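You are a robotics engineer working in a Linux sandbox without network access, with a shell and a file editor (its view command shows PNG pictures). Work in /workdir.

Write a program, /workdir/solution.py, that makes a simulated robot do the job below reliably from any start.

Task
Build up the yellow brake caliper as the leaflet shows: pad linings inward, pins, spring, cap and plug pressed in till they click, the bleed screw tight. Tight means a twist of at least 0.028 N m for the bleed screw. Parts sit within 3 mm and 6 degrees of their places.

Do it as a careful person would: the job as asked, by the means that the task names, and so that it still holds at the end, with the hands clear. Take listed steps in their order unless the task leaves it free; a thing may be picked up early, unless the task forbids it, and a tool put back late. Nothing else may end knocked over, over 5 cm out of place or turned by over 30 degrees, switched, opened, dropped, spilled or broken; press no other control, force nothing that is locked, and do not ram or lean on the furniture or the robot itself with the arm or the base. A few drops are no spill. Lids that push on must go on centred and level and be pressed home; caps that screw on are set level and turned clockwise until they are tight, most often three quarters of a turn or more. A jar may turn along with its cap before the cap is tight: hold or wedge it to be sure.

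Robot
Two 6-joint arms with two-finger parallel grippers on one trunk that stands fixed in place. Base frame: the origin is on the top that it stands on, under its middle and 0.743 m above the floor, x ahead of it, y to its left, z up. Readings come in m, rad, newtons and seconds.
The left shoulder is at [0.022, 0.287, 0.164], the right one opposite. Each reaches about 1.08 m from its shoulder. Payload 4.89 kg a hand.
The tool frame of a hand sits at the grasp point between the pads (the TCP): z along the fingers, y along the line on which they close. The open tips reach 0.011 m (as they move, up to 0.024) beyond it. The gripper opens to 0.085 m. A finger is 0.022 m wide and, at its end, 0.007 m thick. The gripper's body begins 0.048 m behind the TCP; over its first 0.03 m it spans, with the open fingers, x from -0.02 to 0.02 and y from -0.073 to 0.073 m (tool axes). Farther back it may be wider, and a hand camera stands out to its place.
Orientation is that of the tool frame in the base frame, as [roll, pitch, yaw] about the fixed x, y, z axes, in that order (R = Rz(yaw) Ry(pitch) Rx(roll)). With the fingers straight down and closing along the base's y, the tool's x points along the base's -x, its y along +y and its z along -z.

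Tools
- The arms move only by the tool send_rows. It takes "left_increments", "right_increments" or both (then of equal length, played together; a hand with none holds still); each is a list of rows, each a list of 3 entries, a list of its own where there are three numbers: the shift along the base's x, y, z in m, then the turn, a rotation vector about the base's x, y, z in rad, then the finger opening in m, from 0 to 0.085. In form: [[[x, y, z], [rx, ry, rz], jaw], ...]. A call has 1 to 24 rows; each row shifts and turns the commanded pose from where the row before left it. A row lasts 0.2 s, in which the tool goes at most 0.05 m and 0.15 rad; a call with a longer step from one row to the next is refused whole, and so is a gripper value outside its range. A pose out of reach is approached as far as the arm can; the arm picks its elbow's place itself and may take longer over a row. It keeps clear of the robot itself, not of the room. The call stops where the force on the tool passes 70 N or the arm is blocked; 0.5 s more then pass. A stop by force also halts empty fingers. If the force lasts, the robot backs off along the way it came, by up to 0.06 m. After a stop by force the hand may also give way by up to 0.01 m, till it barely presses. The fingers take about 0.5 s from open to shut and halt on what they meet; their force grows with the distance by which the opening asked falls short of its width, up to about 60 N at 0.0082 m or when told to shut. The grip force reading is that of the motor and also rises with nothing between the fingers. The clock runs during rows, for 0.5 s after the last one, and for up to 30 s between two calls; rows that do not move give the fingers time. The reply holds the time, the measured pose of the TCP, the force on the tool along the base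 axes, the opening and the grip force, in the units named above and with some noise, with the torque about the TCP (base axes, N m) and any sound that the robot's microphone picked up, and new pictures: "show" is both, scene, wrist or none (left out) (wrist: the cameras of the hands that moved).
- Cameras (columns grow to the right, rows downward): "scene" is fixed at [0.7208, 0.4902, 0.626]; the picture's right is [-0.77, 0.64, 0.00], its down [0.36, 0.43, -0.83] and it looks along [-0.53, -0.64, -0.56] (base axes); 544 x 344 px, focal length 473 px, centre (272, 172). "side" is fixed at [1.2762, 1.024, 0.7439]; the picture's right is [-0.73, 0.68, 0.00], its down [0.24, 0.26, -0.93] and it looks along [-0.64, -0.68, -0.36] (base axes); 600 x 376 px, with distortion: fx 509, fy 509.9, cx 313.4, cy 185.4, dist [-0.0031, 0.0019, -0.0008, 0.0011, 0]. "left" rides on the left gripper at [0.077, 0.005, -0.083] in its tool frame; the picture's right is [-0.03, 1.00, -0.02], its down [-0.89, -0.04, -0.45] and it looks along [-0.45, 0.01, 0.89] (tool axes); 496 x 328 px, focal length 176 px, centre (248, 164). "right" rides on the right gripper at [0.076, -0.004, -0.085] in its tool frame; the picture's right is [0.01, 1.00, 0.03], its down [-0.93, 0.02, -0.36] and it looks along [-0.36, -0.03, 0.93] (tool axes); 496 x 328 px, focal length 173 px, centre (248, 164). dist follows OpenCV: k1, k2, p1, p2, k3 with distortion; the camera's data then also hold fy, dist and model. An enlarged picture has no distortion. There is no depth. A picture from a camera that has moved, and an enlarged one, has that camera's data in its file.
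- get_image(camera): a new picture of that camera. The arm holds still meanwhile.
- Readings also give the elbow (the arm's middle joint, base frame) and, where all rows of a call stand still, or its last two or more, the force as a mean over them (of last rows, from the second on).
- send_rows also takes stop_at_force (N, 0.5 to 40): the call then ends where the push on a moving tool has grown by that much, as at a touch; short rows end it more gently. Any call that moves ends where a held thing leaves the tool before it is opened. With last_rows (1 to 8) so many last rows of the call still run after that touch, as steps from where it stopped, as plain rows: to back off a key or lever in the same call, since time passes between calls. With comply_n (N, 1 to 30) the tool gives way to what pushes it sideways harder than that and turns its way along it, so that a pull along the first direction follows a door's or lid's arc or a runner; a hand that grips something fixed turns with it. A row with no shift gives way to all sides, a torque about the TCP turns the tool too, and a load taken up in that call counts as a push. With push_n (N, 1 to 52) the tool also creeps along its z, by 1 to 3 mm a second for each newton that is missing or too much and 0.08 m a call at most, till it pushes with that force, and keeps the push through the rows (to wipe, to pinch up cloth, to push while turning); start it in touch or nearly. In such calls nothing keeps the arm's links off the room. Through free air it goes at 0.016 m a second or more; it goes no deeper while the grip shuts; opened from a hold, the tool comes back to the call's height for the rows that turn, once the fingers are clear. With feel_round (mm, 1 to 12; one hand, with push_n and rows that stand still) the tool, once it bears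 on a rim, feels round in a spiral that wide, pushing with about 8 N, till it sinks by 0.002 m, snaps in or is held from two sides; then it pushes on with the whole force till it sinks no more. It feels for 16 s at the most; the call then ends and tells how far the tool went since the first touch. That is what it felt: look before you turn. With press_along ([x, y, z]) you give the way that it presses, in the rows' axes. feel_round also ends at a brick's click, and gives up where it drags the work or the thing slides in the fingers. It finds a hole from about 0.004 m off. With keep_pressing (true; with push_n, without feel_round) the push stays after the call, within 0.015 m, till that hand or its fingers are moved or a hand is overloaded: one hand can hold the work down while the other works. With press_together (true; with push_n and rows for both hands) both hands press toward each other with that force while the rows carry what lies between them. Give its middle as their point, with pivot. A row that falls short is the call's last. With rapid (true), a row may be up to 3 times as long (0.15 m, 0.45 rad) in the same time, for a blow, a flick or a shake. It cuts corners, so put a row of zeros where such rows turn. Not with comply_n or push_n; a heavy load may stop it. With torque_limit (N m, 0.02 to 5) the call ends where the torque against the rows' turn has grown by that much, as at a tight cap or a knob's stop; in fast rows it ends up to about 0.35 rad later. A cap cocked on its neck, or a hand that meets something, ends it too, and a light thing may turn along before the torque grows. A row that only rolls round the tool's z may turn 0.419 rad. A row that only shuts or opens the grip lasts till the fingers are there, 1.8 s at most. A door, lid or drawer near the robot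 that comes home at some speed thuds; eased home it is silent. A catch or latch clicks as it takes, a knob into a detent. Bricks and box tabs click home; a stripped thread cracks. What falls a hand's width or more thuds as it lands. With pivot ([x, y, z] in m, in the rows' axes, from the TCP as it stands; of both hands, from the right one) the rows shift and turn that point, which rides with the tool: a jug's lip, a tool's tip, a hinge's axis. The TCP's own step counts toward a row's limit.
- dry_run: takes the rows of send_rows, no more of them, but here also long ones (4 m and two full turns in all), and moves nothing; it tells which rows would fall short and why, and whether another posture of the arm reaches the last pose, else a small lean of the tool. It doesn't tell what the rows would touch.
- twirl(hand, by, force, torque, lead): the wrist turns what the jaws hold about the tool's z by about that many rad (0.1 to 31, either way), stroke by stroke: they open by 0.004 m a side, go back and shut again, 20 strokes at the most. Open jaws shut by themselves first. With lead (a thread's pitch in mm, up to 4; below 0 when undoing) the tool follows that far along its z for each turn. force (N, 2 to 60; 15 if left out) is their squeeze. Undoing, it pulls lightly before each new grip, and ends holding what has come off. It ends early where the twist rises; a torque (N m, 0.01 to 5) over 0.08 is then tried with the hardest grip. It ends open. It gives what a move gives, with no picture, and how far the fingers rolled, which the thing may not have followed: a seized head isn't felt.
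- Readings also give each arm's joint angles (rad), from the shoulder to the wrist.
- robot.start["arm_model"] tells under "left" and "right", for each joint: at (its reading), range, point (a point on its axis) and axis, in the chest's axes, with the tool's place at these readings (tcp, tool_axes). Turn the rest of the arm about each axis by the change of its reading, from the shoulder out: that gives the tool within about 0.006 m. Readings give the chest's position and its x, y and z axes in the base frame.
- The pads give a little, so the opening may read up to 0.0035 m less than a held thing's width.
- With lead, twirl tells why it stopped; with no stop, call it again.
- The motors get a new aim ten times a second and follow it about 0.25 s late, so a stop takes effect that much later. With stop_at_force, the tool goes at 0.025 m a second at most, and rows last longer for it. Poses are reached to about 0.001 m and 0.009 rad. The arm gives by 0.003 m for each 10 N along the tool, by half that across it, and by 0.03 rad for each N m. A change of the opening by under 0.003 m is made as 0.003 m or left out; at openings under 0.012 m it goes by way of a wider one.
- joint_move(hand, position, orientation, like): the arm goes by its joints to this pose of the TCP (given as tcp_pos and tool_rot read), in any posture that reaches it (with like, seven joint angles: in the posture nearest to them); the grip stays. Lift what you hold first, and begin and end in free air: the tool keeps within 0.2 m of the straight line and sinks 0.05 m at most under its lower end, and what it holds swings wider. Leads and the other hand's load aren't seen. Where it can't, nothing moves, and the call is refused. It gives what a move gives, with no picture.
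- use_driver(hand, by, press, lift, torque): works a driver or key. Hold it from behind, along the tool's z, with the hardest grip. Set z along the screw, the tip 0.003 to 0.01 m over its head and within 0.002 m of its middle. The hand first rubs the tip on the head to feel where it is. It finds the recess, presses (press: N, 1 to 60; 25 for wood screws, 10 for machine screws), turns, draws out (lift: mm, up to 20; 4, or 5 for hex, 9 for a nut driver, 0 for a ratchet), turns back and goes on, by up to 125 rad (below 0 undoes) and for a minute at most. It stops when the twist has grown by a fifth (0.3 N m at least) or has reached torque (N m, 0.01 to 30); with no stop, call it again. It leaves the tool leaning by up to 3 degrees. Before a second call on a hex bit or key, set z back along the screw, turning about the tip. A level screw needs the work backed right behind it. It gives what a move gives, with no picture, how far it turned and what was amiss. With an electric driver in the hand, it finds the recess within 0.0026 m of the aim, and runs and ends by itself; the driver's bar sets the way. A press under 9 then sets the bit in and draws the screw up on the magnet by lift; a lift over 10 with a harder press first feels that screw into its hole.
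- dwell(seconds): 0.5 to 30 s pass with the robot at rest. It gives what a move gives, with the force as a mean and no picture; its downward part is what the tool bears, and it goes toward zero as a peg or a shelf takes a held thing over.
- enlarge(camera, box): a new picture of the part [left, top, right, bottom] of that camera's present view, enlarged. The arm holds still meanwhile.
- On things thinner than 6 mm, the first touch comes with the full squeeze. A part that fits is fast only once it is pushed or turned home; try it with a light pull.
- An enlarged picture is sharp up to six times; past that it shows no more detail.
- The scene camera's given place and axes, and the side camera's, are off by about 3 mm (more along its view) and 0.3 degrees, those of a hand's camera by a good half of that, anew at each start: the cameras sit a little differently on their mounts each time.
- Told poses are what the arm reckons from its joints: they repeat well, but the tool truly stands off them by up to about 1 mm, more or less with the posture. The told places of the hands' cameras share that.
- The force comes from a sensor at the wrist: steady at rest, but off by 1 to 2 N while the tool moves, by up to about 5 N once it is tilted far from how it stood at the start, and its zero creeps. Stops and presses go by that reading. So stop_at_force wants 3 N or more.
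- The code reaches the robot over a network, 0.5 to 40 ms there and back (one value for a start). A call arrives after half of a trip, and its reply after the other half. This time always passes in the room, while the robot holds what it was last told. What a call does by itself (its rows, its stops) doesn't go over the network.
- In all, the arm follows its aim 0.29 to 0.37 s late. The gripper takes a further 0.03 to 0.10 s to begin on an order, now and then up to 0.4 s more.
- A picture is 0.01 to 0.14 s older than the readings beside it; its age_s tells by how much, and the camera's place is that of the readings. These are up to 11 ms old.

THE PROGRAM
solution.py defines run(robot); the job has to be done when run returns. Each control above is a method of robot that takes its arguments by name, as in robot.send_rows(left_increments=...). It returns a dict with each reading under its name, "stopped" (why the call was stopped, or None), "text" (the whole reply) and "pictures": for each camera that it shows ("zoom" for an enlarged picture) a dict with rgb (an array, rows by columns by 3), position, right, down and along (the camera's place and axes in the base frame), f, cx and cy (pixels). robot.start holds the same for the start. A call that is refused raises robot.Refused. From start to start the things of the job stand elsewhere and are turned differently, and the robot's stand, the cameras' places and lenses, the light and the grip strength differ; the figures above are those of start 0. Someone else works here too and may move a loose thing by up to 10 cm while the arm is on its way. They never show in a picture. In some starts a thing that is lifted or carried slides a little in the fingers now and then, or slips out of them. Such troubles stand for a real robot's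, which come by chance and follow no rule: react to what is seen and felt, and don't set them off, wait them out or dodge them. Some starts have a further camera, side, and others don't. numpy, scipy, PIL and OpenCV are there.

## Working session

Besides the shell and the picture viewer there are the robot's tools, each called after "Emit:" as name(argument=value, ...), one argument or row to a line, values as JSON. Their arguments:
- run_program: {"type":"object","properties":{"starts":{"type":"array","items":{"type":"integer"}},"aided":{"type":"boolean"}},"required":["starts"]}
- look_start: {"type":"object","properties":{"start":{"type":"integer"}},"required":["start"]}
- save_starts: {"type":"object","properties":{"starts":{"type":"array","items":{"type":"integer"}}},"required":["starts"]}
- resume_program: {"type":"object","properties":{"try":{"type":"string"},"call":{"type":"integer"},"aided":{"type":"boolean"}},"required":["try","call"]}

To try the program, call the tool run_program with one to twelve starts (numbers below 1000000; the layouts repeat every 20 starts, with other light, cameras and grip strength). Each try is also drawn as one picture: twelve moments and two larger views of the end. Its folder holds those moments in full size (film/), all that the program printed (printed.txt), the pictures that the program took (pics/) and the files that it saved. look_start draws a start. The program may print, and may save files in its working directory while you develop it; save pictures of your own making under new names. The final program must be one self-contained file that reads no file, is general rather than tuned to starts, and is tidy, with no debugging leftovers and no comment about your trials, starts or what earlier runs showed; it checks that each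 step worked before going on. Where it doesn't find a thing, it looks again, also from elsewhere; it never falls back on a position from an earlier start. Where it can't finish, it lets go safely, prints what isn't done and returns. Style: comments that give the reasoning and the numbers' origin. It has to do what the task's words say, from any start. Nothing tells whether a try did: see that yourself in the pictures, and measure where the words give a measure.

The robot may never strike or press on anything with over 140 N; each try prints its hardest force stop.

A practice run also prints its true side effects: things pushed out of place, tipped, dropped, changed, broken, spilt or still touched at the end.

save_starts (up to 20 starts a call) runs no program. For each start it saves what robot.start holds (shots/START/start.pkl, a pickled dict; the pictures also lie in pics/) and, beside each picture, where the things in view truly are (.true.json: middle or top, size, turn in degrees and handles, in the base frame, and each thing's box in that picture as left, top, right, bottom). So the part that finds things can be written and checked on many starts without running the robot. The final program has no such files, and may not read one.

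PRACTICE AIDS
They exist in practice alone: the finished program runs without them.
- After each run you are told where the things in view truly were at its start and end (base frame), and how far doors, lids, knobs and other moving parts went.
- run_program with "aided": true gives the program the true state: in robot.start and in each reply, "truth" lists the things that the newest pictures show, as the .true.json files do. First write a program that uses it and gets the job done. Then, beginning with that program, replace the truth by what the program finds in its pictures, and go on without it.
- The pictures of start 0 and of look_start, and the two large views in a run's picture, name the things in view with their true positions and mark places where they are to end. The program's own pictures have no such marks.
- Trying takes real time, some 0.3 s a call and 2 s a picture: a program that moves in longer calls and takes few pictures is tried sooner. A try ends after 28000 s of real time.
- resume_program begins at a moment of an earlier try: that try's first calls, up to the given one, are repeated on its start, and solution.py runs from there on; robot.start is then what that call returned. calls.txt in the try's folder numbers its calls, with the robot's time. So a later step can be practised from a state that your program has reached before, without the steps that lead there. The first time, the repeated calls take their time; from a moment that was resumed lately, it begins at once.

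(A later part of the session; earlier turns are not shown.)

```bash
cd /workdir && cat src/g_rig.py src/h_room.py src/i_bench.py src/j_parts.py
```

```text
# ---------------------------------------------------------------------------------------------
# The robot's controls
# ---------------------------------------------------------------------------------------------

WIDE_OPEN, MOST_ROWS = 0.085, 24
ROW_SHIFT, ROW_TURN = 0.04, 0.14  # a little under what one row may take


class Rig:
    """The robot, with its latest readings and the number of clicks that it has heard."""

    def __init__(self, robot):
        self.robot, self.readings, self.clicks = robot, robot.start, 0
        self.pictures = robot.start["pictures"]
        self.cameras = {name: Camera(name, picture) for name, picture in self.pictures.items()}
        self.first_shots = [Shot(self.cameras[name], picture, robot.start)
                            for name, picture in self.pictures.items()]
        self.mounts = {shot.camera.name: self.tool(shot.camera.name).inverse() @ shot.told
                       for shot in self.first_shots if shot.camera.name in HANDS}
        self.jaws = {hand: min(self.gap(hand), WIDE_OPEN) for hand in HANDS}

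    def call(self, control, **arguments):
        """Runs a control; returns why it was stopped, or None."""
        self.readings = getattr(self.robot, control)(**arguments)
        self.clicks += self.heard("snap") or self.heard("click")
        return self.readings["stopped"]

    def heard(self, sound):
        return sound in str(self.readings.get("heard"))

    def tool(self, hand):
        return tool_pose(self.readings, hand)

    def gap(self, hand):
        return self.readings[f"{hand}_finger_gap"]

    def force(self, hand):
        return np.array(self.readings.get(f"{hand}_mean force", self.readings[f"{hand}_contact_force"]))

    def shot(self, name):
        return Shot(self.cameras[name], self.robot.get_image(camera=name)["pictures"][name], self.readings)

    def close_ups(self, names, points, margin, covers=()):
        """Enlarged pictures of the points and so much around them, from those of the cameras that
        have a good part of them in view."""
        shots = []
        for name in names:
            camera = self.cameras[name]
            view = Shot(camera, self.pictures[name], self.readings)
            if name in HANDS:
                view.told = self.tool(name) @ self.mounts[name]
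            if view.shows(points, covers).mean() < 0.2:
                continue
            pixels = view.project(points).clip(0, camera.size)
            span = np.ptp(pixels, axis=0) + 2 * margin * view.scale(points.mean(0))
            half = camera.size / 2 * np.clip((span / camera.size).max(), 1 / 6, 0.98)
            middle = np.clip((pixels.min(0) + pixels.max(0)) / 2, half, camera.size - half)
            reply = self.robot.enlarge(camera=name, box=[*(middle - half).tolist(), *(middle + half).tolist()])
            shots.append(Shot(camera, reply["pictures"]["zoom"], self.readings))
        return shots

    def rows(self, hand, poses, pace=ROW_SHIFT, spin_pace=ROW_TURN):
        rows, last = [], self.tool(hand)
        for pose in poses:
            shift, spin = pose.p - last.p, turn_between(last.R, pose.R)
            count = max(1, math.ceil(norm(shift) / pace), math.ceil(norm(spin) / spin_pace))
            rows += [[(shift / count).tolist(), (spin / count).tolist(), float(self.jaws[hand])]] * count
            last = pose
        return rows

    def reaches(self, hand, poses):
        """Whether the arm can pass through the poses without meeting a joint's stop or the robot."""
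        some = poses[::-math.ceil(len(poses) / MOST_ROWS)][::-1]
        reply = self.robot.dry_run(**{f"{hand}_increments": self.rows(hand, some, math.inf, math.inf)})
        return not any("fall short" in key for key in reply)

    def move(self, hand, *poses, pace=ROW_SHIFT, **limits):
        """Goes through the poses in straight lines; returns why it was stopped, or None."""
        rows = self.rows(hand, poses, pace)
        for at in range(0, len(rows), MOST_ROWS):
            stopped = self.call("send_rows", **{f"{hand}_increments": rows[at:at + MOST_ROWS]}, **limits)
            if stopped:
                return stopped
        return None

    def shift(self, hand, by, **options):
        return self.move(hand, self.tool(hand).shifted(by), **options)

    def stay(self, hand, rows, **options):
        return self.move(hand, *[self.tool(hand)] * rows, **options)

    def grip(self, hand, jaw):
        self.jaws[hand] = jaw
        self.stay(hand, 1)

    def settle(self, hand, pose, point=ZERO, within=0.5 * MM):
        """Brings the tool, and above all that point of its frame, exactly to a pose nearby. The
        joints stick and slip by about 1 mm, so each round makes up only a part of the miss."""
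        for share in (1, 0.7, 0.6, 0.6, 0.5, 0.5, 0.5):
            now = self.tool(hand)
            miss, spin = pose.out(point) - now.out(point), turn_between(now.R, pose.R)
            if norm(miss) < within and norm(spin) < 0.008:
                break
            axes = turn(share * spin) @ now.R
            stopped = self.move(hand, Pose(now.out(point) + share * miss - axes @ point, axes), pace=0.015)
            if stopped:
                raise Trouble(stopped)


# ---------------------------------------------------------------------------------------------
# Getting about: room for the arms, and ways through it
# ---------------------------------------------------------------------------------------------

ROOM_WANTED = 0.02  # round the arms, and round the fingers while they travel


class Room:
    """The free space between things, the bench top, the mast and the other arm's balls."""

    def __init__(self, things, bench, balls):
        skins = [thing.pose.out(thing.shape.skin) for thing in things]
        self.tree = cKDTree(np.vstack([9 * Z] + skins))
        self.bench, self.balls = bench, np.vstack([MAST, balls])

    def gaps(self, balls):
        to_things = self.tree.query(balls[:, :3], distance_upper_bound=0.12)[0]
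        return np.minimum(np.minimum(to_things, balls[:, 2] - self.bench) - balls[:, 3],
                          gaps_between(balls, self.balls))

    def around(self, posture, jaw, at_fingers=ROOM_WANTED, load=None):
        """1 if the arm has all the room wanted, 0 if it touches. load: balls in the tool frame."""
        if not posture.reached:
            return -9.0
        balls = hand_balls(round(jaw, 3))
        balls = balls if load is None else np.vstack([balls, load])
        wanted = np.interp(balls[:, 2], [-0.09, -0.02], [ROOM_WANTED, at_fingers])
        shoulder, upper_arm, *rest = posture.arm
        hand = posture.carried(balls)
        hand_gaps = np.minimum(self.gaps(hand), gaps_between(hand, np.vstack([shoulder, upper_arm])))
        return min(1.0, (hand_gaps / wanted).min(), self.gaps(np.vstack([upper_arm, *rest])).min() / ROOM_WANTED)

    def along(self, hand, path, jaw, load=None):
        return min(self.around(Posture(hand, pose), jaw, load=load) for pose in path)

    def way(self, hand, start, goal, jaw, load=None):
        """The way from one tool pose to another that has the most room for the least detour: up,
        across and down, if need be by a bow out to the front. Returns its room and its poses."""
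        at_ends = self.along(hand, [start, goal], jaw, load)
        best_worth, best = -math.inf, None
        for bow, rise in sorted(itertools.product((0, 0.08, 0.2), (0, 0.04, 0.1, 0.16, 0.24, 0.32)), key=sum):
            if best_worth > at_ends + 1 - bow - rise:
                break
            level = min(start.p[2], goal.p[2]) + rise
            first, last = (pose.shifted(max(0, level - pose.p[2]) * Z) for pose in (start, goal))
            corners = [first, first.shifted(bow * X), last.shifted(bow * X), last]
            across = [pose for a, b in zip(corners, corners[1:]) for pose in swung(hand, a, b)] or [last]
            up, down = swung(hand, start, first), swung(hand, last, goal)
            room_across = self.along(hand, across, jaw, load)
            room = min(room_across, self.along(hand, up + down + [start], jaw, load))
            if room + room_across - bow - rise > best_worth:
                best_worth, best = room + room_across - bow - rise, (room - min(0, at_ends), up + across + down)
        return best


def swung(hand, start, goal):
    """Tool poses, about a row apart, between two. Swing and roll change evenly, so the wrist turns
    the way round that its joint allows."""
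    first, last = bearings(hand, start), bearings(hand, goal)
    leans = [turn_between(np.eye(3), held_out(hand, *at).R.T @ pose.R) for at, pose in ((first, start), (last, goal))]
    swing, _, _, roll = last - first
    count = math.ceil(max(1.2 * norm(goal.p - start.p) / ROW_SHIFT,
                          (abs(swing - roll) + norm(leans[1] - leans[0])) / ROW_TURN) - 1e-3)
    return [held_out(hand, *(first + t * (last - first))) @ Pose(ZERO, turn((1 - t) * leans[0] + t * leans[1]))
            for t in np.linspace(0, 1, count + 1)[1:]]


def parked(hand, swing):
    """An arm folded up high, over all that stands on the bench and over the other arm's wrist."""
    return held_out(hand, swing, 0.27, 0.6, -1.5)


class Bench:
    """What stands where, and the arms' moves among it."""

    def __init__(self, rig):
        self.rig = rig
        self.things = []
        self.height, self.size = 0.0, 1.0  # of the bench top, and of the job's things
        self.busy = None                   # the hand that was last at work

    def others(self, *but):
        """The things whose places are known and that no hand holds."""
        return [thing for thing in self.things if thing.pose and not thing.hand and thing not in but]

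    def balls(self, hand, tool, first_limb=0):
        posture = Posture(hand, tool)
        return np.vstack([*posture.arm[first_limb:], posture.carried(hand_balls(WIDE_OPEN))])

    def room(self, hand, but=None, alone=False):
        """The room for an arm. With alone, only the shoulder of the other one counts."""
        other = OTHER[hand], self.rig.tool(OTHER[hand])
        return Room(self.others(but), self.height, Posture(*other).arm[0] if alone else self.balls(*other))

    def travel(self, hand, goal):
        """Takes a hand, with what it holds, through free air to a pose."""
        loads = [thing.pose.out(thing.shape.skin[::12]) for thing in self.things if thing.hand == hand]
        load = np.insert(loads[0], 3, 4 * MM, axis=1) if loads else None
        room, path = self.room(hand).way(hand, self.rig.tool(hand), goal, self.rig.jaws[hand], load)
        if room < -0.25 or not self.rig.reaches(hand, path):
            raise Trouble(f"the {hand} arm has no free way to {goal.p.round(3)}")
        stopped = self.rig.move(hand, *path, goal)
        if stopped:
            raise Trouble(stopped)

    def swings(self, hand):
        """The swings that an arm can get to: the foot of its upper arm sweeps round some 70 mm over
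        the bench and cannot pass a taller thing."""
        room, now = self.room(hand, alone=True), Posture(hand, self.rig.tool(hand)).swing

        def gap(swing):
            return room.gaps(Posture(hand, parked(hand, swing)).arm[1]).min()

        least = min(2 * MM, gap(now) - MM)
        return [now] + [swing for step in (-0.1, 0.1) for swing in itertools.takewhile(
            lambda swing: abs(swing) < 2 and gap(swing) > least, itertools.count(now + step, step))]

    def parking(self, hand):
        """Returns a function that tells, for poses of this hand, how much room the other arm can
        leave them (1 is plenty) and where it best waits for that, swinging as little as may be."""
        idle, own = OTHER[hand], self.swings(hand)
        room, swings = self.room(idle, alone=True), self.swings(idle)
        stands = [(pose, self.balls(idle, pose, 1), room.along(idle, [pose], WIDE_OPEN) / 3 - abs(swing - swings[0]) / 10)
                  for swing in swings for pose in [parked(idle, swing)]]

        def best_for(poses):
            needed = np.vstack([self.balls(hand, pose) for pose in poses])
            rated = [(min(1, gaps_between(balls, needed).min() / (3 * ROOM_WANTED)), worth, pose)
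                     for pose, balls, worth in stands]
            left, _, pose = max(rated, key=lambda entry: entry[0] + entry[1])
            gets_there = all(min(own) - 0.1 < Posture(hand, pose).swing < max(own) + 0.1 for pose in poses)
            return (min(1, 3 * left) if gets_there else -1), pose

        return best_for

    def make_way(self, hand, poses):
        idle, pose = OTHER[hand], self.parking(hand)(poses)[1]
        if norm(self.rig.tool(idle).p - pose.p) > 0.01:
            self.travel(idle, pose)
        self.busy = hand

    def viewpoints(self, hand, place, aside=0.0):
        """Poses with room to spare from which the hand's camera looks down on a place of the bench,
        past the fingers, in the order of their roll."""
        room, found = self.room(hand, alone=True), []
        for yaw in np.arange(8) * 45 * DEG:
            axes = pointing_down(yaw)
            poses = [Pose(place * (1, 1, 0) + (self.height + height) * Z + axes @ (-0.035, aside, 0), axes)
                     for height in (0.19, 0.26, 0.34)]
            found += [pose for pose in poses if room.along(hand, [pose], WIDE_OPEN) > 0.6][:1]
        return sorted(found, key=lambda pose: Posture(hand, pose).roll)

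    def look_at(self, place, span):
        """A close-up of a place of the bench from a hand over it, if one can get there."""
        def effort(choice):
            hand, pose = choice
            _, reach, height, roll = bearings(hand, pose)
            # Close to its shoulder an arm stands in its own view.
            return ((hand != self.busy) + 10 * height + 20 * max(0, 0.33 - reach) +
                    0.3 * abs(roll - Posture(hand, self.rig.tool(hand)).roll))

        parking = functools.cache(self.parking)
        for hand, pose in sorted(((hand, pose) for hand in HANDS for pose in self.viewpoints(hand, place)), key=effort):
            if parking(hand)([pose])[0] > 0.5:
                self.make_way(hand, [pose, pose.shifted(-0.1 * Z)])
                self.travel(hand, pose)
                break
        square = place + box((-span, 0, span), (-span, 0, span), (0.02,))
        return self.rig.close_ups([self.busy], square, 0)


# ---------------------------------------------------------------------------------------------
# The parts: how each is held, and how it goes in
# ---------------------------------------------------------------------------------------------

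# tips: the fingertips' pose in the part's frame. width: the opening read when it is held there.
# cost: how much room the grip is worth less than the best one. short: how far from its seat the
# part is when the fingers are in the way and have to take it anew.
Grip = collections.namedtuple("Grip", "tips width cost short")

# nose: the point that enters first. way: where it goes, in the caliper's frame. stroke: from the
# nose entering to the seat. spins: the turns about z that leave the part as it is. squeeze: how far
# the jaws are told to shut beyond its width. click: how far before its seat it may begin to resist.
Kind = collections.namedtuple("Kind", "shape colour grips nose way stroke spins squeeze click")


def grips_at(x, z, lowest, width, yaws, leans=(0, -12, 12, -22, 22), cost=0.0, short=0.0):
    """Grips with the fingers' middle line through a point (mm) and their lowest corner at a level.
    They may lean about the line on which they close, which takes the wrist round what is near."""
    grips = []
    for yaw, lean in itertools.product(yaws, leans):
        sin, cos = abs(math.sin(lean * DEG)), math.cos(lean * DEG)
        depth = (z - lowest - CORNER_X * sin - CORNER_RADIUS * (1 - cos)) / cos
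        line = Pose(MM * np.array([x, 0, z]), pointing_down(yaw * DEG) @ turn(lean * DEG * Y))
        grips.append(Grip(line @ Pose(depth * MM * Z), width * MM, cost + abs(lean) / 100, short * MM))
    return grips


def pin_grips():
    """By the head, best with the camera over the point. Where the hand cannot get that far back
    from the caliper, by the shank between the cradle's posts, to be fed in hand over hand."""
    grips = []
    for yaw, cost in ((0, 0.0), (180, 0.6)):
        for lean in (0, -12, 12, -22, 22):
            grips += grips_at(-11.5 - abs(lean) / 7, 0, -8, 9.1, [yaw], [lean], cost)
        for x in (14, 22, 34, 39, 43, 47):
            grips += grips_at(x, 0, -8, 5, [yaw], [0], cost + 0.8 + x / 100, short=x + 13)
    return grips


def at(x, y, z, yaw=0, tip=ZERO):
    """A pose from mm and degrees: first tipped by a rotation vector, then turned by yaw."""
    return Pose(MM * np.array([x, y, z]), turn(yaw * DEG * Z) @ turn(np.multiply(tip, DEG)))


FULL_GRIP = 10 * MM
ALL_ROUND, FLATS = range(0, 360, 30), range(0, 360, 60)
# By the back plate's top, in the middle, where the fingers pass between the caliper's lugs.
PAD_KIND = Kind(PAD, BLACK, grips_at(0, -8, -16, 4.7, (0, 180)),
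                -PAD_HEIGHT * MM * Z, -Z, 70.5 * MM, [0], FULL_GRIP, 0)
PIN_KIND = Kind(PIN, STEEL, pin_grips(), PIN_LENGTH * MM * X, Y, PIN_LENGTH * MM, [0], FULL_GRIP, 8 * MM)
# By the walls of its hat, so that the fingers stay clear of the pads.
SPRING_KIND = Kind(SPRING, STEEL, grips_at(0, 20, 12.5, 17.3, (90, 270)),
                   ZERO, -Z, 10 * MM, [0, 180], FULL_GRIP, 8 * MM)
# By two flats of its hexagon, and upright, as the wrist has to turn it.
SCREW_KIND = Kind(SCREW, BRASS, grips_at(0, -14, -17.3, 10.5, FLATS, [0]),
                  -SCREW_LENGTH * MM * Z, -Z, 3.7 * MM, FLATS, FULL_GRIP, 0)
PLUG_KIND = Kind(PLUG, RED, grips_at(0, -5, -9.5, 12.4, ALL_ROUND),
                 -PLUG_LENGTH * MM * Z, -Z, 9 * MM, ALL_ROUND, FULL_GRIP, 6.5 * MM)
# The cap is hollow rubber: a full grip flattens it to 7 mm.
CAP_KIND = Kind(CAP, BLACK, grips_at(0, -5, -9, 12.8, ALL_ROUND),
                -CAP_LENGTH * MM * Z, -Z, 11 * MM, ALL_ROUND, 5 * MM, 8 * MM)

# Where the parts are laid out: the holder, the places in it, and how far from them they may sit.
HOLES = ((24, 42.7), (71.75, 42.7))
HOMES = {
    PAD: (RACK, [at(0, slot * RACK_SLOT_Y + side * 4.77, RACK_FLOOR + PAD_HEIGHT, 90 - 90 * side)
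                 for slot in (-1, 1) for side in (-1, 1)], 0.03),
    PIN: (BLOCK, [at(x, side * CRADLE_Y, CRADLE_Z, 90 * side) for x in CRADLE_XS for side in (-1, 1)], 0.01),
    SCREW: (BLOCK, [at(x, y, 38.6, yaw) for x, y in HOLES for yaw in (0, 20, 40)], 0.005),
    PLUG: (BLOCK, [at(x, y, 32.1) for x, y in HOLES], 0.005),
    CAP: (BLOCK, [at(0, 0, BLOCK_TOP + CAP_LENGTH)], 0.11)}

# The ways that a part can lie on a level top.
RESTS = {
    PAD: [at(0, 0, PAD_HEIGHT), at(0, 36, PLATE_HALF, 0, -90 * X), at(0, -36, -LINING_Y, 0, 90 * X)],
    PIN: [at(-35, 0, 4.55, 0, 1.6 * Y)],
    SPRING: [at(0, 0, 0)],
    SCREW: [at(15, 0, 6.1, 0, 90 * Y)],
    PLUG: [at(0, 0, PLUG_LENGTH)],
    CAP: [at(0, 0, CAP_LENGTH)]}

# seat: the part's place in the caliper's frame, turned the way that suits the hand.
Plan = collections.namedtuple("Plan", "hand grip seat tools")


class Part(Body):
    """A body that has a seat on the caliper. Its pose is None while it has yet to be found."""

    def __init__(self, name, kind, seat):
        super().__init__(kind.shape, None)
        self.name, self.kind, self.seat = name, kind, seat


def tool_at(pose, grip):
    """The tool's pose when it holds a part that is at this pose."""
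    tips = pose @ grip.tips
    return Pose(tips.p - finger_reach(grip.width) * tips.R[:, 2], tips.R)


def opening(grip):
    """The jaws' opening on the way to a grip and away from it: 6 mm to spare on each side."""
    return grip.width + 12 * MM


def hovering(tool):
    """The pose from which the camera takes its last look at a part, with the fingers clear of it."""
    return tool @ Pose(-0.05 * Z)


# A part sets out with its nose so far before the hole. Before that it is measured so far higher up,
# where it is clear of the caliper even if it has slid in the fingers.
STAND_OFF, OVER_SEAT = 3 * MM, 16 * MM


def before_seat(kind, seat, back, up=0.0):
    return seat.shifted(up * Z - back * kind.way)


def choose_plan(part, bench, caliper, begun):
    """The way to take a part to its seat that leaves the most room, and the tool poses on it. With
    begun, the part already sits in its hole and only has to be pushed on."""
    kind, ranked = part.kind, []
    for hand in HANDS:
        room, known = bench.room(hand, but=part, alone=True), {}
        for grip, seat in itertools.product(kind.grips, spun(part.seat, kind.spins)):
            if begun and norm(turn_between(part.pose.R, caliper.pose.R @ seat.R)) > 0.6:
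                continue
            tools = [tool_at(part.pose, grip), tool_at(caliper.pose @ before_seat(kind, seat, grip.short), grip)]
            tools += [hovering(tool) for tool in tools]
            if not begun:
                tools += [tool_at(caliper.pose @ before_seat(kind, seat, kind.stroke + STAND_OFF, up), grip)
                          for up in (0, OVER_SEAT)]
            keys = [(*tool.p.round(3), *tool.R.round(2).flat, grip.width) for tool in tools]
            for key, tool in zip(keys, tools):
                if key not in known:
                    posture = Posture(hand, tool)
                    known[key] = room.around(posture, opening(grip), at_fingers=1.5 * MM), posture.roll
            rooms, rolls = zip(*(known[key] for key in keys))
            cost = grip.cost + 0.1 * (hand != bench.busy) + 0.02 * (np.ptp(rolls) + np.abs(rolls).max())
            ranked.append((min(rooms), cost, Plan(hand, grip, seat, tools)))
    parking, best_worth, best = functools.cache(bench.parking), -math.inf, None
    for room, cost, plan in sorted(ranked, key=lambda entry: entry[1] - entry[0]):
        if room > 0 and room - cost > best_worth:
            room = min(room, parking(plan.hand)(plan.tools)[0])
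            if room > 0 and room - cost > best_worth:
                best_worth, best = room - cost, plan
    if not best:
        raise Trouble(f"neither hand has room to take the {part.name} to its seat")
    return best
```

```bash
cd /workdir && cat src/k_survey.py src/l_job.py dev/debug.py dev/lib.py dev/t8.py
```

```text
# ---------------------------------------------------------------------------------------------
# Finding the things
# ---------------------------------------------------------------------------------------------

# The share of its edges that is found for a thing that is there is 0.5 to 0.9, by chance under 0.4.
SURE, LIKELY = 0.53, 0.42
WORK_RADIUS = 0.6  # the job's things stand round the caliper; what is further off is another's


class Survey:
    """Finds the things on the bench and keeps their places up to date."""

    def __init__(self, bench, parts):
        self.bench, self.rig, self.parts = bench, bench.rig, parts
        self.caliper, self.leaflet, self.block, self.rack = self.large = [
            Body(shape, None) for shape in (CALIPER, LEAFLET, BLOCK, RACK)]
        bench.things = self.large + parts
        self.wide_shots = [shot for shot in self.rig.first_shots if shot.camera.name != "side"]
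        self.caliper_shots = []
        self.calibrated = set()

    def look_around(self):
        """Finds the large things. Till then the arms only draw back, rise and roll."""
        wanted = ((self.caliper, YELLOW), (self.leaflet, PAPER), (self.block, WOOD), (self.rack, WOOD))
        for furthest, height, rolls in ((0.45, 0.5, (-1.5, -2.85)), (0.35, 0.62, (-2.2, 0)), (0.27, 0.42, (-1, -2))):
            for roll in rolls:
                for hand in HANDS:
                    swing, reach, _, _ = bearings(hand, self.wide_shots[0].tools[hand])
                    goal = held_out(hand, swing, np.clip(reach - 0.04, 0.22, furthest), height, roll)
                    self.rig.move(hand, *swung(hand, self.rig.tool(hand), goal))
                self.wide_shots += [self.rig.shot(hand) for hand in HANDS]
            self.wide_shots.append(self.rig.shot("scene"))
            if all(thing.pose or self.find_upright(thing, colour) for thing, colour in wanted):
                return
        raise Trouble("the caliper, the leaflet, the block and the rack were not all found")

    def candidates(self, shape, colour, count):
        """Poses on the bench where the colours suggest such a thing."""
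        places = ColourMap(self.wide_shots, self.bench.height).places(
            shape, colour, self.bench.size, [thing for thing in self.large if thing.pose])
        near = (pose for pose, _ in itertools.islice(places, 40)
                if not self.caliper.pose or norm(pose.p - self.caliper.pose.p) < WORK_RADIUS)
        return itertools.islice(near, count)

    def find_upright(self, thing, colour):
        """Tries the likely places of a thing with close-ups from all cameras, where they stand."""
        shape, others, found = thing.shape, self.bench.others(thing), []
        # The caliper tells the bench's height and the size; only the leaflet has a size of its own.
        doubts = doubt(0.01, 0.004 if shape is CALIPER else 0.001, 0, 0.1, 0.04 * (shape in (CALIPER, LEAFLET)))
        for guess in self.candidates(shape, colour, 5):
            if thing is self.leaflet:
                shots = self.wide_shots[-8:]
                poses = [pose for size in (0.95, 1, 1.06) for pose in spun(Pose(guess.p, guess.R, size), range(-12, 13, 4))]
            else:
                shots = self.rig.close_ups(self.rig.cameras, guess.out(shape.skin[::20]), 0.05, others)
                poses = spun(guess, [half + angle for half in (0, 180) for angle in range(-40, 41, 8)])
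            body = match_among(shape, poses, shots, 0.02 + shape.radius / 8, doubts, others)
            if thing is self.caliper and calibrated_fit(body, shots, doubts, [*2 * NEAR, *NEAR]) < LIKELY:
                for camera in self.rig.cameras.values():
                    camera.reset()
            found.append((body, shots))
            if body.match > (LIKELY if thing is self.caliper else SURE):
                break
        best, shots = max(found, key=lambda entry: entry[0].match, default=(thing, []))
        if best.match < LIKELY:
            return False
        thing.pose = best.pose
        if thing is self.caliper:
            self.bench.height, self.bench.size, self.caliper_shots = thing.pose.p[2], thing.pose.s, shots
        right_way_round(thing, shots, doubts, others)
        if thing is self.rack:
            self.sort_out(thing, shots)  # the pads stand tall enough to be in an arm's way
        return True

    def calibrate(self, hand):
        """Looks at the caliper from three sides and at the hand's own fingers. That gives the true
        seat of its camera, and the caliper's place and size to about half a millimetre."""
        bench, rig, caliper = self.bench, self.rig, self.caliper
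        if hand in self.calibrated:
            return
        # A sideways step gives the depth, a half turn the camera's own offset.
        poses = [pose for roll, aside in ((-1.5, 0.09), (-1.5, -0.09), (1.5, 0.09))
                 for pose in sorted(bench.viewpoints(hand, caliper.pose.p, aside),
                                    key=lambda pose: abs(Posture(hand, pose).roll - roll) + 10 * pose.p[2])[:1]]
        bench.make_way(hand, poses)
        rig.grip(hand, WIDE_OPEN)
        shots = []
        for pose in poses:
            bench.travel(hand, pose)
            shots += rig.close_ups([hand], caliper.pose.out(CALIPER.skin[::20]), 5 * MM)
        pads = box((-0.011, 0.011), (-0.05, 0.05), (-0.027, 0.011))
        shots += rig.close_ups([hand], rig.tool(hand).out(pads), 4 * MM)
        doubts = doubt(0.01, 0.01, 0.001, 0.05, 0.03)
        self.caliper_shots += shots
        calibrated_fit(caliper, self.caliper_shots, doubts, [*2 * NEAR, *NEAR], bench.others())
        if judge(caliper, shots, bench.others()) < LIKELY:
            raise Trouble("the caliper does not show clearly from close by")
        self.calibrated.add(hand)
        rise = caliper.pose.p[2] - bench.height
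        bench.height, bench.size = caliper.pose.p[2], caliper.pose.s
        for thing in bench.others(caliper, self.leaflet):
            thing.pose = Pose(thing.pose.p + rise * Z, thing.pose.R, bench.size)


    def sort_out(self, holder, shots):
        """Looks in a holder's places for those of its parts that have yet to be seen clearly."""
        for part in self.parts:
            shape, homes, play = HOMES.get(part.shape, (None,) * 3)
            if shape is holder.shape and not part.pose:
                self.pick_out(part, [holder.pose @ home for home in homes], play, shots, 0.3 if part.shape is PAD else LIKELY)

    def pick_out(self, part, poses, reach, shots, enough=SURE):
        """Looks for a part so far round some poses, and takes its pose if it is there."""
        others = self.bench.others(part)
        body = match_among(part.shape, poses, shots, reach, doubt(3 * MM, 0.4 * MM, 0.003, 0.1), others, part.kind.colour)
        if body.match < enough or max(tint(body, shot, part.kind.colour, others) for shot in shots) < 0.3:
            return False
        part.pose, part.match = body.pose, body.match
        return True

    def follow(self, holder, shots):
        """Measures a holder again, as someone may have moved it along with what is on it."""
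        before, others = holder.pose, self.bench.others(holder)
        riders = [part for part in others if part in self.parts and
                  np.all(np.abs(before.into(part.pose.p)[:2]) < holder.shape.corners.max(0)[:2])]
        doubts, near = doubt(5 * MM, 0.3 * MM, 0, 0.05), Body(holder.shape, before)
        if fit(near, shots, doubts, NEAR, others) < LIKELY and near.points > 100:
            near = match_among(holder.shape, spun(before, range(-40, 41, 5)), shots, 0.11, doubts, self.large[:2])
        if near.match > LIKELY and near.points > 100:
            holder.pose = near.pose
            for part in riders:
                part.pose = holder.pose @ before.inverse() @ part.pose

    def places_for(self, part, hints):
        """Where to look: at the hints, in its holder, where its colour shows, round the caliper."""
        yield from hints
        yield from (holder.pose.p for holder in self.large if holder.shape is HOMES.get(part.shape, [None])[0])
        self.wide_shots += [self.rig.shot(name) for name in (*HANDS, "scene")]
        if part.shape is SPRING:
            yield from (pose.p for pose in self.candidates(SPRING, STEEL, 2))
        yield from (self.caliper.pose.out((x, y, 0)) for x in (-0.2, 0.2, 0, -0.4, 0.4) for y in (0.12, -0.08))

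    def find(self, part, hints=()):
        """Looks for a part from above, place after place."""
        part.pose, seen = None, []
        for place in self.places_for(part, hints):
            place = place * (1, 1, 0) + self.bench.height * Z
            if any(norm(place - other) < 0.04 for other in seen):
                continue
            seen.append(place)
            shots = self.bench.look_at(place, 0.12)
            if not shots:
                continue
            tops = [self.bench.height]
            for holder in (self.block, self.rack):
                if norm(holder.pose.p - place) < 0.2:
                    self.follow(holder, shots)
                    self.sort_out(holder, shots)
                    tops += [holder.pose.out(BLOCK_TOP * MM * Z)[2]] * (holder is self.block)
            yaws = np.arange(0, 360, 10 if part.shape.radius > 0.03 else 30) * DEG
            poses = [upright((*place[:2], top), yaw, self.bench.size) @ rest
                     for top in tops for rest in RESTS[part.shape] for yaw in yaws]
            if part.pose or self.pick_out(part, poses, 0.14, shots):
                return
        raise Trouble(f"the {part.name} was not found")


# ---------------------------------------------------------------------------------------------
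# The job
# ---------------------------------------------------------------------------------------------

TOUCH, SNAG, FIRMEST = 7.0, 16.0, 50.0  # N: a touch, more than sliding takes, the hardest push
GIVE = 0.35 * MM                        # how far arm and pads give for each newton
ATTEMPTS = 6


class Job:
    def __init__(self, robot):
        # In the leaflet's order. The linings face the disc, the pins enter at the washers, and the
        # caliper's plate names its +x boss BLEED and the other one INLET. The screw's seat is where
        # its thread takes; the cap's is set once the screw is tight.
        self.screw = Part("bleed screw", SCREW_KIND, at(BOSS_X, BOSS_Y, BOSS_TOP + SCREW_LENGTH - 3.7))
        self.cap = Part("dust cap", CAP_KIND, None)
        self.parts = [
            Part("back pad", PAD_KIND, at(0, 23.3, 103.3)),
            Part("front pad", PAD_KIND, at(0, -23.3, 103.3, 180)),
            Part("first pin", PIN_KIND, at(-PIN_X, WASHER_Y, PIN_Z, 90)),
            Part("second pin", PIN_KIND, at(PIN_X, WASHER_Y, PIN_Z, 90)),
            Part("spring", SPRING_KIND, at(0, 0, BRIDGE_TOP)),
            self.screw,
            Part("inlet plug", PLUG_KIND, at(-BOSS_X, BOSS_Y, 114.3)),
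            self.cap]
        self.rig = Rig(robot)
        self.bench = Bench(self.rig)
        self.survey = Survey(self.bench, self.parts)
        self.caliper = self.survey.caliper
        self.done = []

    def build(self):
        self.survey.look_around()
        for part in self.parts:
            self.install(part)
            self.done.append(part)

    def install(self, part):
        """Takes a part to its seat. Whatever goes wrong, it lets go, looks, and starts from there."""
        hints = []
        for _ in range(ATTEMPTS):
            try:
                if not part.pose:
                    self.survey.find(part, hints)
                begun = self.is_begun(part)
                plan = choose_plan(part, self.bench, self.caliper, begun)
                self.survey.calibrate(plan.hand)
                hints = [part.pose.p]
                self.take(part, plan, begun)
                if not begun:
                    self.bring(part, plan)
                clicked = self.push(part, plan)
                if part is self.screw:
                    self.tighten(plan.hand)
                self.let_go(part, plan)
                hints = [part.pose.p]
                if self.is_seated(part, plan, clicked):
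                    return
            except Trouble as trouble:
                print(f"{part.name}: {trouble}")
                if part.hand:
                    raise
        raise Trouble(f"the {part.name} is not in after {ATTEMPTS} attempts")

    def is_begun(self, part):
        """Whether a part already sits in its hole, if not all the way."""
        off = self.caliper.pose.into(part.pose.out(part.kind.nose)) - part.seat.out(part.kind.nose)
        back = -off @ part.kind.way
        return back < part.kind.stroke and norm(off + back * part.kind.way) < 6 * MM

    def close_look(self, hand, points, margin):
        """Close-ups near the caliper, from the hand and the fixed cameras. An arm's told pose is off
        by up to 1 mm, so the caliper is measured anew by its camera, and the others are tied to that."""
        bench, caliper = self.bench, self.caliper
        covers = [thing for thing in bench.things if thing.pose]
        own = self.rig.close_ups([hand], points, margin)
        fit(caliper, own, doubt(0.7 * MM, 0.1 * MM, 0, 0.001), FINE, covers)
        fixed = self.rig.close_ups([name for name in self.rig.cameras if name not in HANDS], points, margin,
                                   [self.survey.leaflet])
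        for shot in fixed:
            gauge = Body(CALIPER, caliper.pose)
            if fit(gauge, [shot], doubt(1.5 * MM, 1.5 * MM), NEAR[1:], [c for c in covers if c is not caliper]) > LIKELY:
                shot.told = shot.told.shifted(caliper.pose.p - gauge.pose.p)
                own.append(shot)
        return own

    def take(self, part, plan, begun):
        """Grips a part, after a last look at it from just above."""
        rig, hand, grip = self.rig, plan.hand, plan.grip
        self.bench.make_way(hand, plan.tools)
        rig.jaws[hand] = opening(grip)
        self.bench.travel(hand, hovering(tool_at(part.pose, grip)))
        if not begun:
            before = part.pose
            shots = rig.close_ups([hand], part.pose.out(part.shape.skin), 8 * MM)
            yaws = (-20, 0, 20) if part is self.screw else (0,)
            if not shots or not self.survey.pick_out(part, spun(before, yaws), 6 * MM, shots, LIKELY):
                part.pose = None
                raise Trouble("it is no longer where it was seen")
        tool = tool_at(part.pose, grip)
        rig.settle(hand, tool @ Pose(-0.025 * Z), within=1.5 * MM)
        if rig.move(hand, tool, stop_at_force=TOUCH):
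            rig.move(hand, hovering(tool))
            part.pose = part.pose if begun else None
            raise Trouble("the fingers met something on their way down")
        rig.settle(hand, tool, within=0.7 * MM)
        rig.grip(hand, max(0, grip.width - part.kind.squeeze))
        held = rig.tool(hand).inverse() @ part.pose
        nominal = tool.inverse() @ part.pose
        if not self.holds(hand, part, grip):
            rig.grip(hand, opening(grip))
            rig.move(hand, hovering(tool))
            part.pose = None
            raise Trouble("the fingers did not close on it squarely")
        # The fingers centre it between them.
        part.pose, part.hand = held.shifted((nominal.p - held.p) * Y), hand

    def holds(self, hand, part, grip):
        width, gap = grip.width * self.bench.size, self.rig.gap(hand)
        return max(width / 2, self.rig.jaws[hand] + 0.8 * MM) < gap < width + 2 * MM

    def holding(self, part, pose):
        """The tool's pose that has the held part at this pose of the caliper's frame."""
        tool = self.caliper.pose @ pose @ part.pose.inverse()
        return Pose(tool.p, tool.R)

    def bring(self, part, plan):
        """Lifts a part, carries it over, measures how it sits in the fingers, and lines it up."""
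        rig, hand, kind = self.rig, plan.hand, part.kind
        stopped = rig.shift(hand, 0.035 * Z, pace=0.008)
        if stopped or not self.holds(hand, part, plan.grip):
            raise Trouble(stopped or "it slipped out of the fingers")
        over, start = (before_seat(kind, plan.seat, kind.stroke + STAND_OFF, up) for up in (OVER_SEAT, 0))
        self.bench.travel(hand, self.holding(part, over).shifted(0.015 * Z))
        rig.move(hand, self.holding(part, over), stop_at_force=TOUCH)
        points = np.vstack([(rig.tool(hand) @ part.pose).out(part.shape.skin), self.caliper.pose.out(start.out(kind.nose))])
        shots = self.close_look(hand, points, 0.025)
        doubts = np.array([3 * MM, 0.3 * MM, 3 * MM, 0.005, 0.04, 0.005, 0])
        if fit(part, shots, doubts, NEAR, self.bench.others()) < LIKELY:
            raise Trouble("it does not show in the fingers as it should")
        rig.settle(hand, self.holding(part, over), part.pose.out(kind.nose), 2 * MM)
        rig.move(hand, self.holding(part, start), stop_at_force=TOUCH)
        rig.settle(hand, self.holding(part, start), part.pose.out(kind.nose))

    def push(self, part, plan):
        """Slides a part in, and presses it on till it clicks. Returns whether it did."""
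        rig, hand, kind = self.rig, plan.hand, part.kind
        way, goal = self.caliper.pose.R @ kind.way, self.holding(part, before_seat(kind, plan.seat, plan.grip.short))
        rig.stay(hand, 2)
        free, clicks, felt = rig.force(hand), rig.clicks, 0
        for _ in range(40):
            to_go, force = (goal.p - rig.tool(hand).p) @ way, (free - rig.force(hand)) @ way
            if rig.clicks > clicks or force > FIRMEST or to_go < (MM if plan.grip.short else -6 * MM):
                break
            if to_go < kind.click + 2 * MM and force > TOUCH / 2 and not kind.click:
                break
            if to_go > kind.click + 2 * MM and force > SNAG:
                felt += 1
                if felt > 3:
                    break
                rig.shift(hand, -way * GIVE * force)
                rig.stay(hand, 4, push_n=SNAG, feel_round=4, press_along=way.tolist())
            elif to_go > kind.click + 3 * MM or force < TOUCH / 2:
                rig.shift(hand, way * max(to_go + 2 * MM * (not plan.grip.short), MM), stop_at_force=TOUCH)
            else:
                rig.shift(hand, way * 2 * MM)
        rig.shift(hand, -way * GIVE * max(0, force - 2))
        return rig.clicks > clicks

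    def tighten(self, hand):
        """Runs the screw in and tightens it with over twice the twist asked for."""
        for _ in range(8):
            stopped = self.rig.call("twirl", hand=hand, by=31, force=30, torque=0.07, lead=1.0)
            if stopped and self.rig.readings["fingers rolled"] < 0.5:
                break
        self.rig.jaws[hand] = self.rig.gap(hand)
        self.screw.seat = at(BOSS_X, BOSS_Y, 121)

    def let_go(self, part, plan):
        rig, hand = self.rig, plan.hand
        part.pose, part.hand = rig.tool(hand) @ part.pose, None
        rig.grip(hand, opening(plan.grip))
        rig.move(hand, hovering(rig.tool(hand)), pace=0.015)

    def is_seated(self, part, plan, clicked):
        """Measures where the part has ended up."""
        shots = self.close_look(plan.hand, part.pose.out(part.shape.skin), 0.025)
        others = self.bench.others(part)
        tries = [Body(part.shape, pose) for pose in spun(part.pose, (-20, 0, 20) if part is self.screw else (0,))]
        best = max(tries, key=lambda body: fit(body, shots, doubt(2 * MM, 2 * MM, 0.03, 0.1), NEAR, others))
        part.pose, part.match = best.pose, best.match
        off = self.caliper.pose.into(part.pose.p) - part.seat.p
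        print(part.name, "clicked" * clicked, (off / MM).round(1), round(part.pose.lean / DEG, 1), round(part.match, 2))
        if part is self.screw:
            self.cap.seat = part.seat.shifted((off[2] + 3 * MM) * Z)
        return norm(off) < 2.5 * MM and (clicked or not part.kind.click)

    def stand_clear(self):
        for hand in HANDS:
            self.bench.travel(hand, parked(hand, np.clip(bearings(hand, self.rig.tool(hand))[0], -2, 1)))


def run(robot):
    job = Job(robot)
    try:
        job.build()
        job.stand_clear()
    except Trouble as trouble:
        print(f"Stopped: {trouble}. Not fitted:", ", ".join(part.name for part in job.parts[len(job.done):]))
# ---- development only: records pictures, calls and fits ----
import pickle, time, traceback
_LOG=open('trace.txt','w'); _SHOTS=[]; _FITS=[]; _T0=time.time(); _RIG=[]
def say(*a):
    print('%6.1f'%(_RIG[0].readings['clock'] if _RIG else 0),*a,file=_LOG,flush=True)
def _pp(p): return f"{(p.p*1000).round(1).tolist()} {(Rotation.from_matrix(p.R).as_euler('xyz')/DEG).round(1).tolist()} s{p.s:.3f}"
_NAMES={id(v):k for k,v in list(globals().items()) if isinstance(v,Shape)}
_si=Shot.__init__
def _shot_init(self,camera,picture,readings):
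    _si(self,camera,picture,readings)
    if _RIG and any(picture is p for p in _RIG[0].pictures.values()): return
    self.n=len(_SHOTS); q=dict(picture); q['rgb']=cv2.imencode('.png',np.asarray(picture['rgb'],np.uint8))[1]
    _SHOTS.append(dict(q,cam=camera.name,read={k:v for k,v in readings.items() if k not in('pictures','text','truth','arm_model')}))
Shot.__init__=_shot_init
_ri=Rig.__init__
def _rig_init(self,robot):
    _ri(self,robot); _RIG.append(self)
Rig.__init__=_rig_init
_fit=fit
def fit(body,shots,doubts,reaches,others=(),calibrate=False):
    before=body.pose; m=_fit(body,shots,doubts,reaches,others,calibrate)
    name=_NAMES.get(id(body.shape),'?'); caller=traceback.extract_stack(limit=2)[0].name
    _FITS.append(dict(shape=name,pose=(body.pose.p,body.pose.R,body.pose.s),before=(before.p,before.R,before.s),hand=body.hand,shots=[s.n for s in shots],cams=[(s.pose.p,s.pose.R) for s in shots],match=m,caller=caller,
        others=[(_NAMES.get(id(o.shape)),(o.pose.p,o.pose.R,o.pose.s),o.hand) for o in others if o is not body]))
    say(f' fit#{len(_FITS)-1} {caller} {name} {_pp(body.pose)} d{((body.pose.p-before.p)*1000).round(1).tolist()} m{m:.2f} n{body.points}',[s.camera.name[:2]+str(s.n) for s in shots])
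    return m
_call=Rig.call; _N=[0]
def _rig_call(self,control,**a):
    r=_call(self,control,**a); l=self.readings; _N[0]+=1
    h=a.get('hand') or next((k.split('_')[0] for k in a if k.endswith('increments')),'left')
    st=[f.name for f in traceback.extract_stack(limit=7)[:-1] if f.name not in('move','shift','stay')][-2:]
    say(*st,h[0],len(a.get(h+'_increments',[])),{k:v for k,v in a.items() if not k.endswith('increments') and k!='hand'} or '',(np.array(l[h+'_tcp_pos'])*1000).round(1).tolist(),'F',self.force(h).round(1).tolist(),'gap',round(self.gap(h)*1000,1),l[h+'_gripper_force'],
        {k:v for k,v in l.items() if not k.startswith(('left_','right_','chest')) and v and 'joints allow' not in k and k not in('clock','text','pictures','truth','arm_model','stops so far')} or '')
    return r
Rig.call=_rig_call
_way=Room.way
def _room_way(self,hand,start,goal,jaw,load=None):
    r=_way(self,hand,start,goal,jaw,load); say(' way',hand,bearings(hand,start).round(2),bearings(hand,goal).round(2),'room %.2f top %.2f n %d'%(r[0],max(p.p[2] for p in r[1]),len(r[1]))); return r
Room.way=_room_way
class _Spy:
    def __init__(s,r): s._r=r
    def __getattr__(s,k): return getattr(s._r,k)
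    def dry_run(s,**a):
        r=s._r.dry_run(**a); b=[v for k,v in r.items() if 'fall short' in k]
        if b: say(' DRY',b[0][:400])
        return r
_cp=choose_plan
def choose_plan(part,bench,caliper,begun):
    p=_cp(part,bench,caliper,begun); say('PLAN',part.name,p.hand,'begun'*bool(begun),'cost %.2f short %.3f'%(p.grip.cost,p.grip.short),[bearings(p.hand,t).round(2).tolist() for t in p.tools[:2]]); return p
_print=print
def print(*a,**k):
    _print(*a,**k)
    if not k: say('PRINT',*a)
_run=run
def run(robot):
    try: _run(_Spy(robot))
    except Exception: 
        say(traceback.format_exc()); print(traceback.format_exc()[-600:])
    pickle.dump((_SHOTS,_FITS),open('log.pkl','wb'))
    print('real %.0f s, cpu %.0f, %d calls, %d pictures'%(time.time()-_T0,time.process_time(),_N[0],len(_SHOTS)))
from ut import *
import os
src=''.join(open(f'/workdir/src/{f}').read() for f in sorted(os.listdir('/workdir/src')) if f.endswith('.py'))
exec(compile(src,'/tmp/all.py','exec')); open('/tmp/all.py','w').write(src)
A=np.array
def around(s):
    L=pickle.load(open(f'/workdir/data/around{s}.pkl','rb'))
    st=pickle.load(open(f'/workdir/shots/{s}/start.pkl','rb'))
    for c,p in st['pictures'].items(): L.append({**p,'cam':c,'tag':'start','read':st})
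    cams={p['cam']:Camera(p['cam'],p) for p in L if p['tag']=='full'}
    S=[]
    for p in L:
        c=p['cam']; r=p['read']
        sh=Shot(cams[c],p,r)
        sh.tag=p['tag']; sh.read=r; S.append(sh)
    T={}
    for p in L:
        for t in p.get('truth') or []: T[(t['name'],tuple(t['centre']))]=t
    for f in glob.glob(f'/workdir/shots/{s}/pics/*.true.json'):
        for t in json.load(open(f))['things']: T[(t['name'],tuple(t['centre']))]=t
    return S,list(T.values())
def crop(sh,pt,half,out=400,bodies=(),txt=''):
    c=sh.project(A(pt,float)); r=half*sh.f/sh.pose.into(pt)[2]; k=out/2/r
    M=A([[k,0,out/2-k*c[0]],[0,k,out/2-k*c[1]]])
    im=cv2.warpAffine(sh.rgb,M,(out,out),flags=cv2.INTER_CUBIC).clip(0,255).astype(np.uint8)
    for b in bodies:
        for u,v in outline(b,sh,bodies,3/k)[1]*k+M[:,2]:
            if 0<=u<out-1 and 0<=v<out-1: im[int(round(v)),int(round(u))]=(0,255,0)
    cv2.putText(im,txt,(2,out-6),0,0.45,(255,0,255),1)
    return im
def best(S,pt,n=3,b=30):
    pt=A(pt,float); o=sorted([s for s in S if s.inside(s.project(pt),b)],key=lambda s:-s.f/norm(s.pose.p-pt)); R={}
    for s in o: R.setdefault(s.camera.name,s)
    return list(R.values())[:n]
class Log:
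    def __init__(s,d):
        if not d.startswith('/'): d=sorted(glob.glob(f'/workdir/runs/*{d}'))[-1]
        s.d=d; s.S,s.F=pickle.load(open(d+'/log.pkl','rb')); s.cams={}
    def pic(s,n):
        p=dict(s.S[n]); p['rgb']=cv2.imdecode(p['rgb'],1); return p
    def shot(s,n,pose=None):
        p=s.pic(n); sh=Shot(Camera(p['cam'],p),p,p['read']); sh.n=n
        if pose is None:
            near=[(abs(m-n),m,c) for f in s.F for m,c in zip(f['shots'],f['cams']) if s.S[m]['cam']==p['cam']]
            if near:
                _,m,c=min(near[::-1],key=lambda x:x[0]); q=s.S[m]
                sh.told=sh.told@(Pose(q['position'],np.column_stack([q['right'],q['down'],q['along']])).inverse()@Pose(*c))
        else: sh.told=Pose(*pose)
        return sh
    def fit(s,k):
        f=s.F[k]; G=globals()
        return Body(G[f['shape']],Pose(*f['pose']),f['hand']),[s.shot(n,c) for n,c in zip(f['shots'],f['cams'])],[Body(G[n],Pose(*p),h) for n,p,h in f['others'] if n]
    def view(s,k,out=400,half=None,ov=True):
        b,shots,o=s.fit(k); R=[]
        for sh in shots:
            pt=b.pose_in(sh).out(b.shape.middle); h=half or b.shape.radius*1.3+0.006
            im=crop(sh,pt,h,out,(),f'#{k} {sh.camera.name}{sh.n} m{s.F[k]["match"]:.2f}')
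            c=sh.project(pt); kk=out/2/(h*sh.f/sh.pose.into(pt)[2])
            for u,v in (outline(b,sh,o,5/kk)[1]-c)*kk+out/2:
                if ov and 1<=u<out-1 and 1<=v<out-1: im[int(round(v)),int(round(u))]=(0,255,0)
            R.append(im)
        return R
from lib import *
import time
names={'caliper pad':PAD_KIND,'pad pin':PIN_KIND,'bleed screw':SCREW_KIND,'dust cap':CAP_KIND,'inlet plug':PLUG_KIND,'pad spring':SPRING_KIND}
for s in (40,41,44,46,49,50):
    L=Log(f'023_start{s}'); _,T=around(s%20); out=f'{s}'
    sv=Survey.__new__(Survey); sv.bench=Bench(None); sv.parts=[Part(n,names[n],None) for n in ['caliper pad']*2+['pad pin']*2+['bleed screw','inlet plug','dust cap','pad spring']]
    t0=time.time()
    for k,f in enumerate(L.F):
        if f['caller']=='run' and f['shots']:
            b,shots,o=L.fit(k); sv.bench.things=[x for x in o+[b] if x.shape not in(PAD,SPRING)]+sv.parts
            if b.shape is SPRING:
                sv.pick_out(sv.parts[-1],[upright(b.pose.p+[.05,.03,0],y*DEG,b.pose.s) for y in range(0,360,10)],0.14,shots)
            else: sv.sort_out(b,shots)
    for p in sv.parts:
        if not p.pose: out+=f' | {p.name[-5:]} NONE'; continue
        c=p.pose.out(p.shape.middle); t=min([t for t in T if t['name']==p.name],key=lambda t:norm(c-t['centre']))
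        out+=f' | {p.name[-5:]} m{p.match:.2f} {norm(c-t["centre"])*1000:.1f}mm'+(f' {wrap(6*(p.pose.yaw-t["yaw"]*DEG))/6/DEG:.0f}d' if p.shape is SCREW else f' {wrap(p.pose.yaw-t["yaw"]*DEG)/DEG:.0f}d' if p.shape in(PAD,PIN) else '')
    print(out,round(time.time()-t0,1))
```

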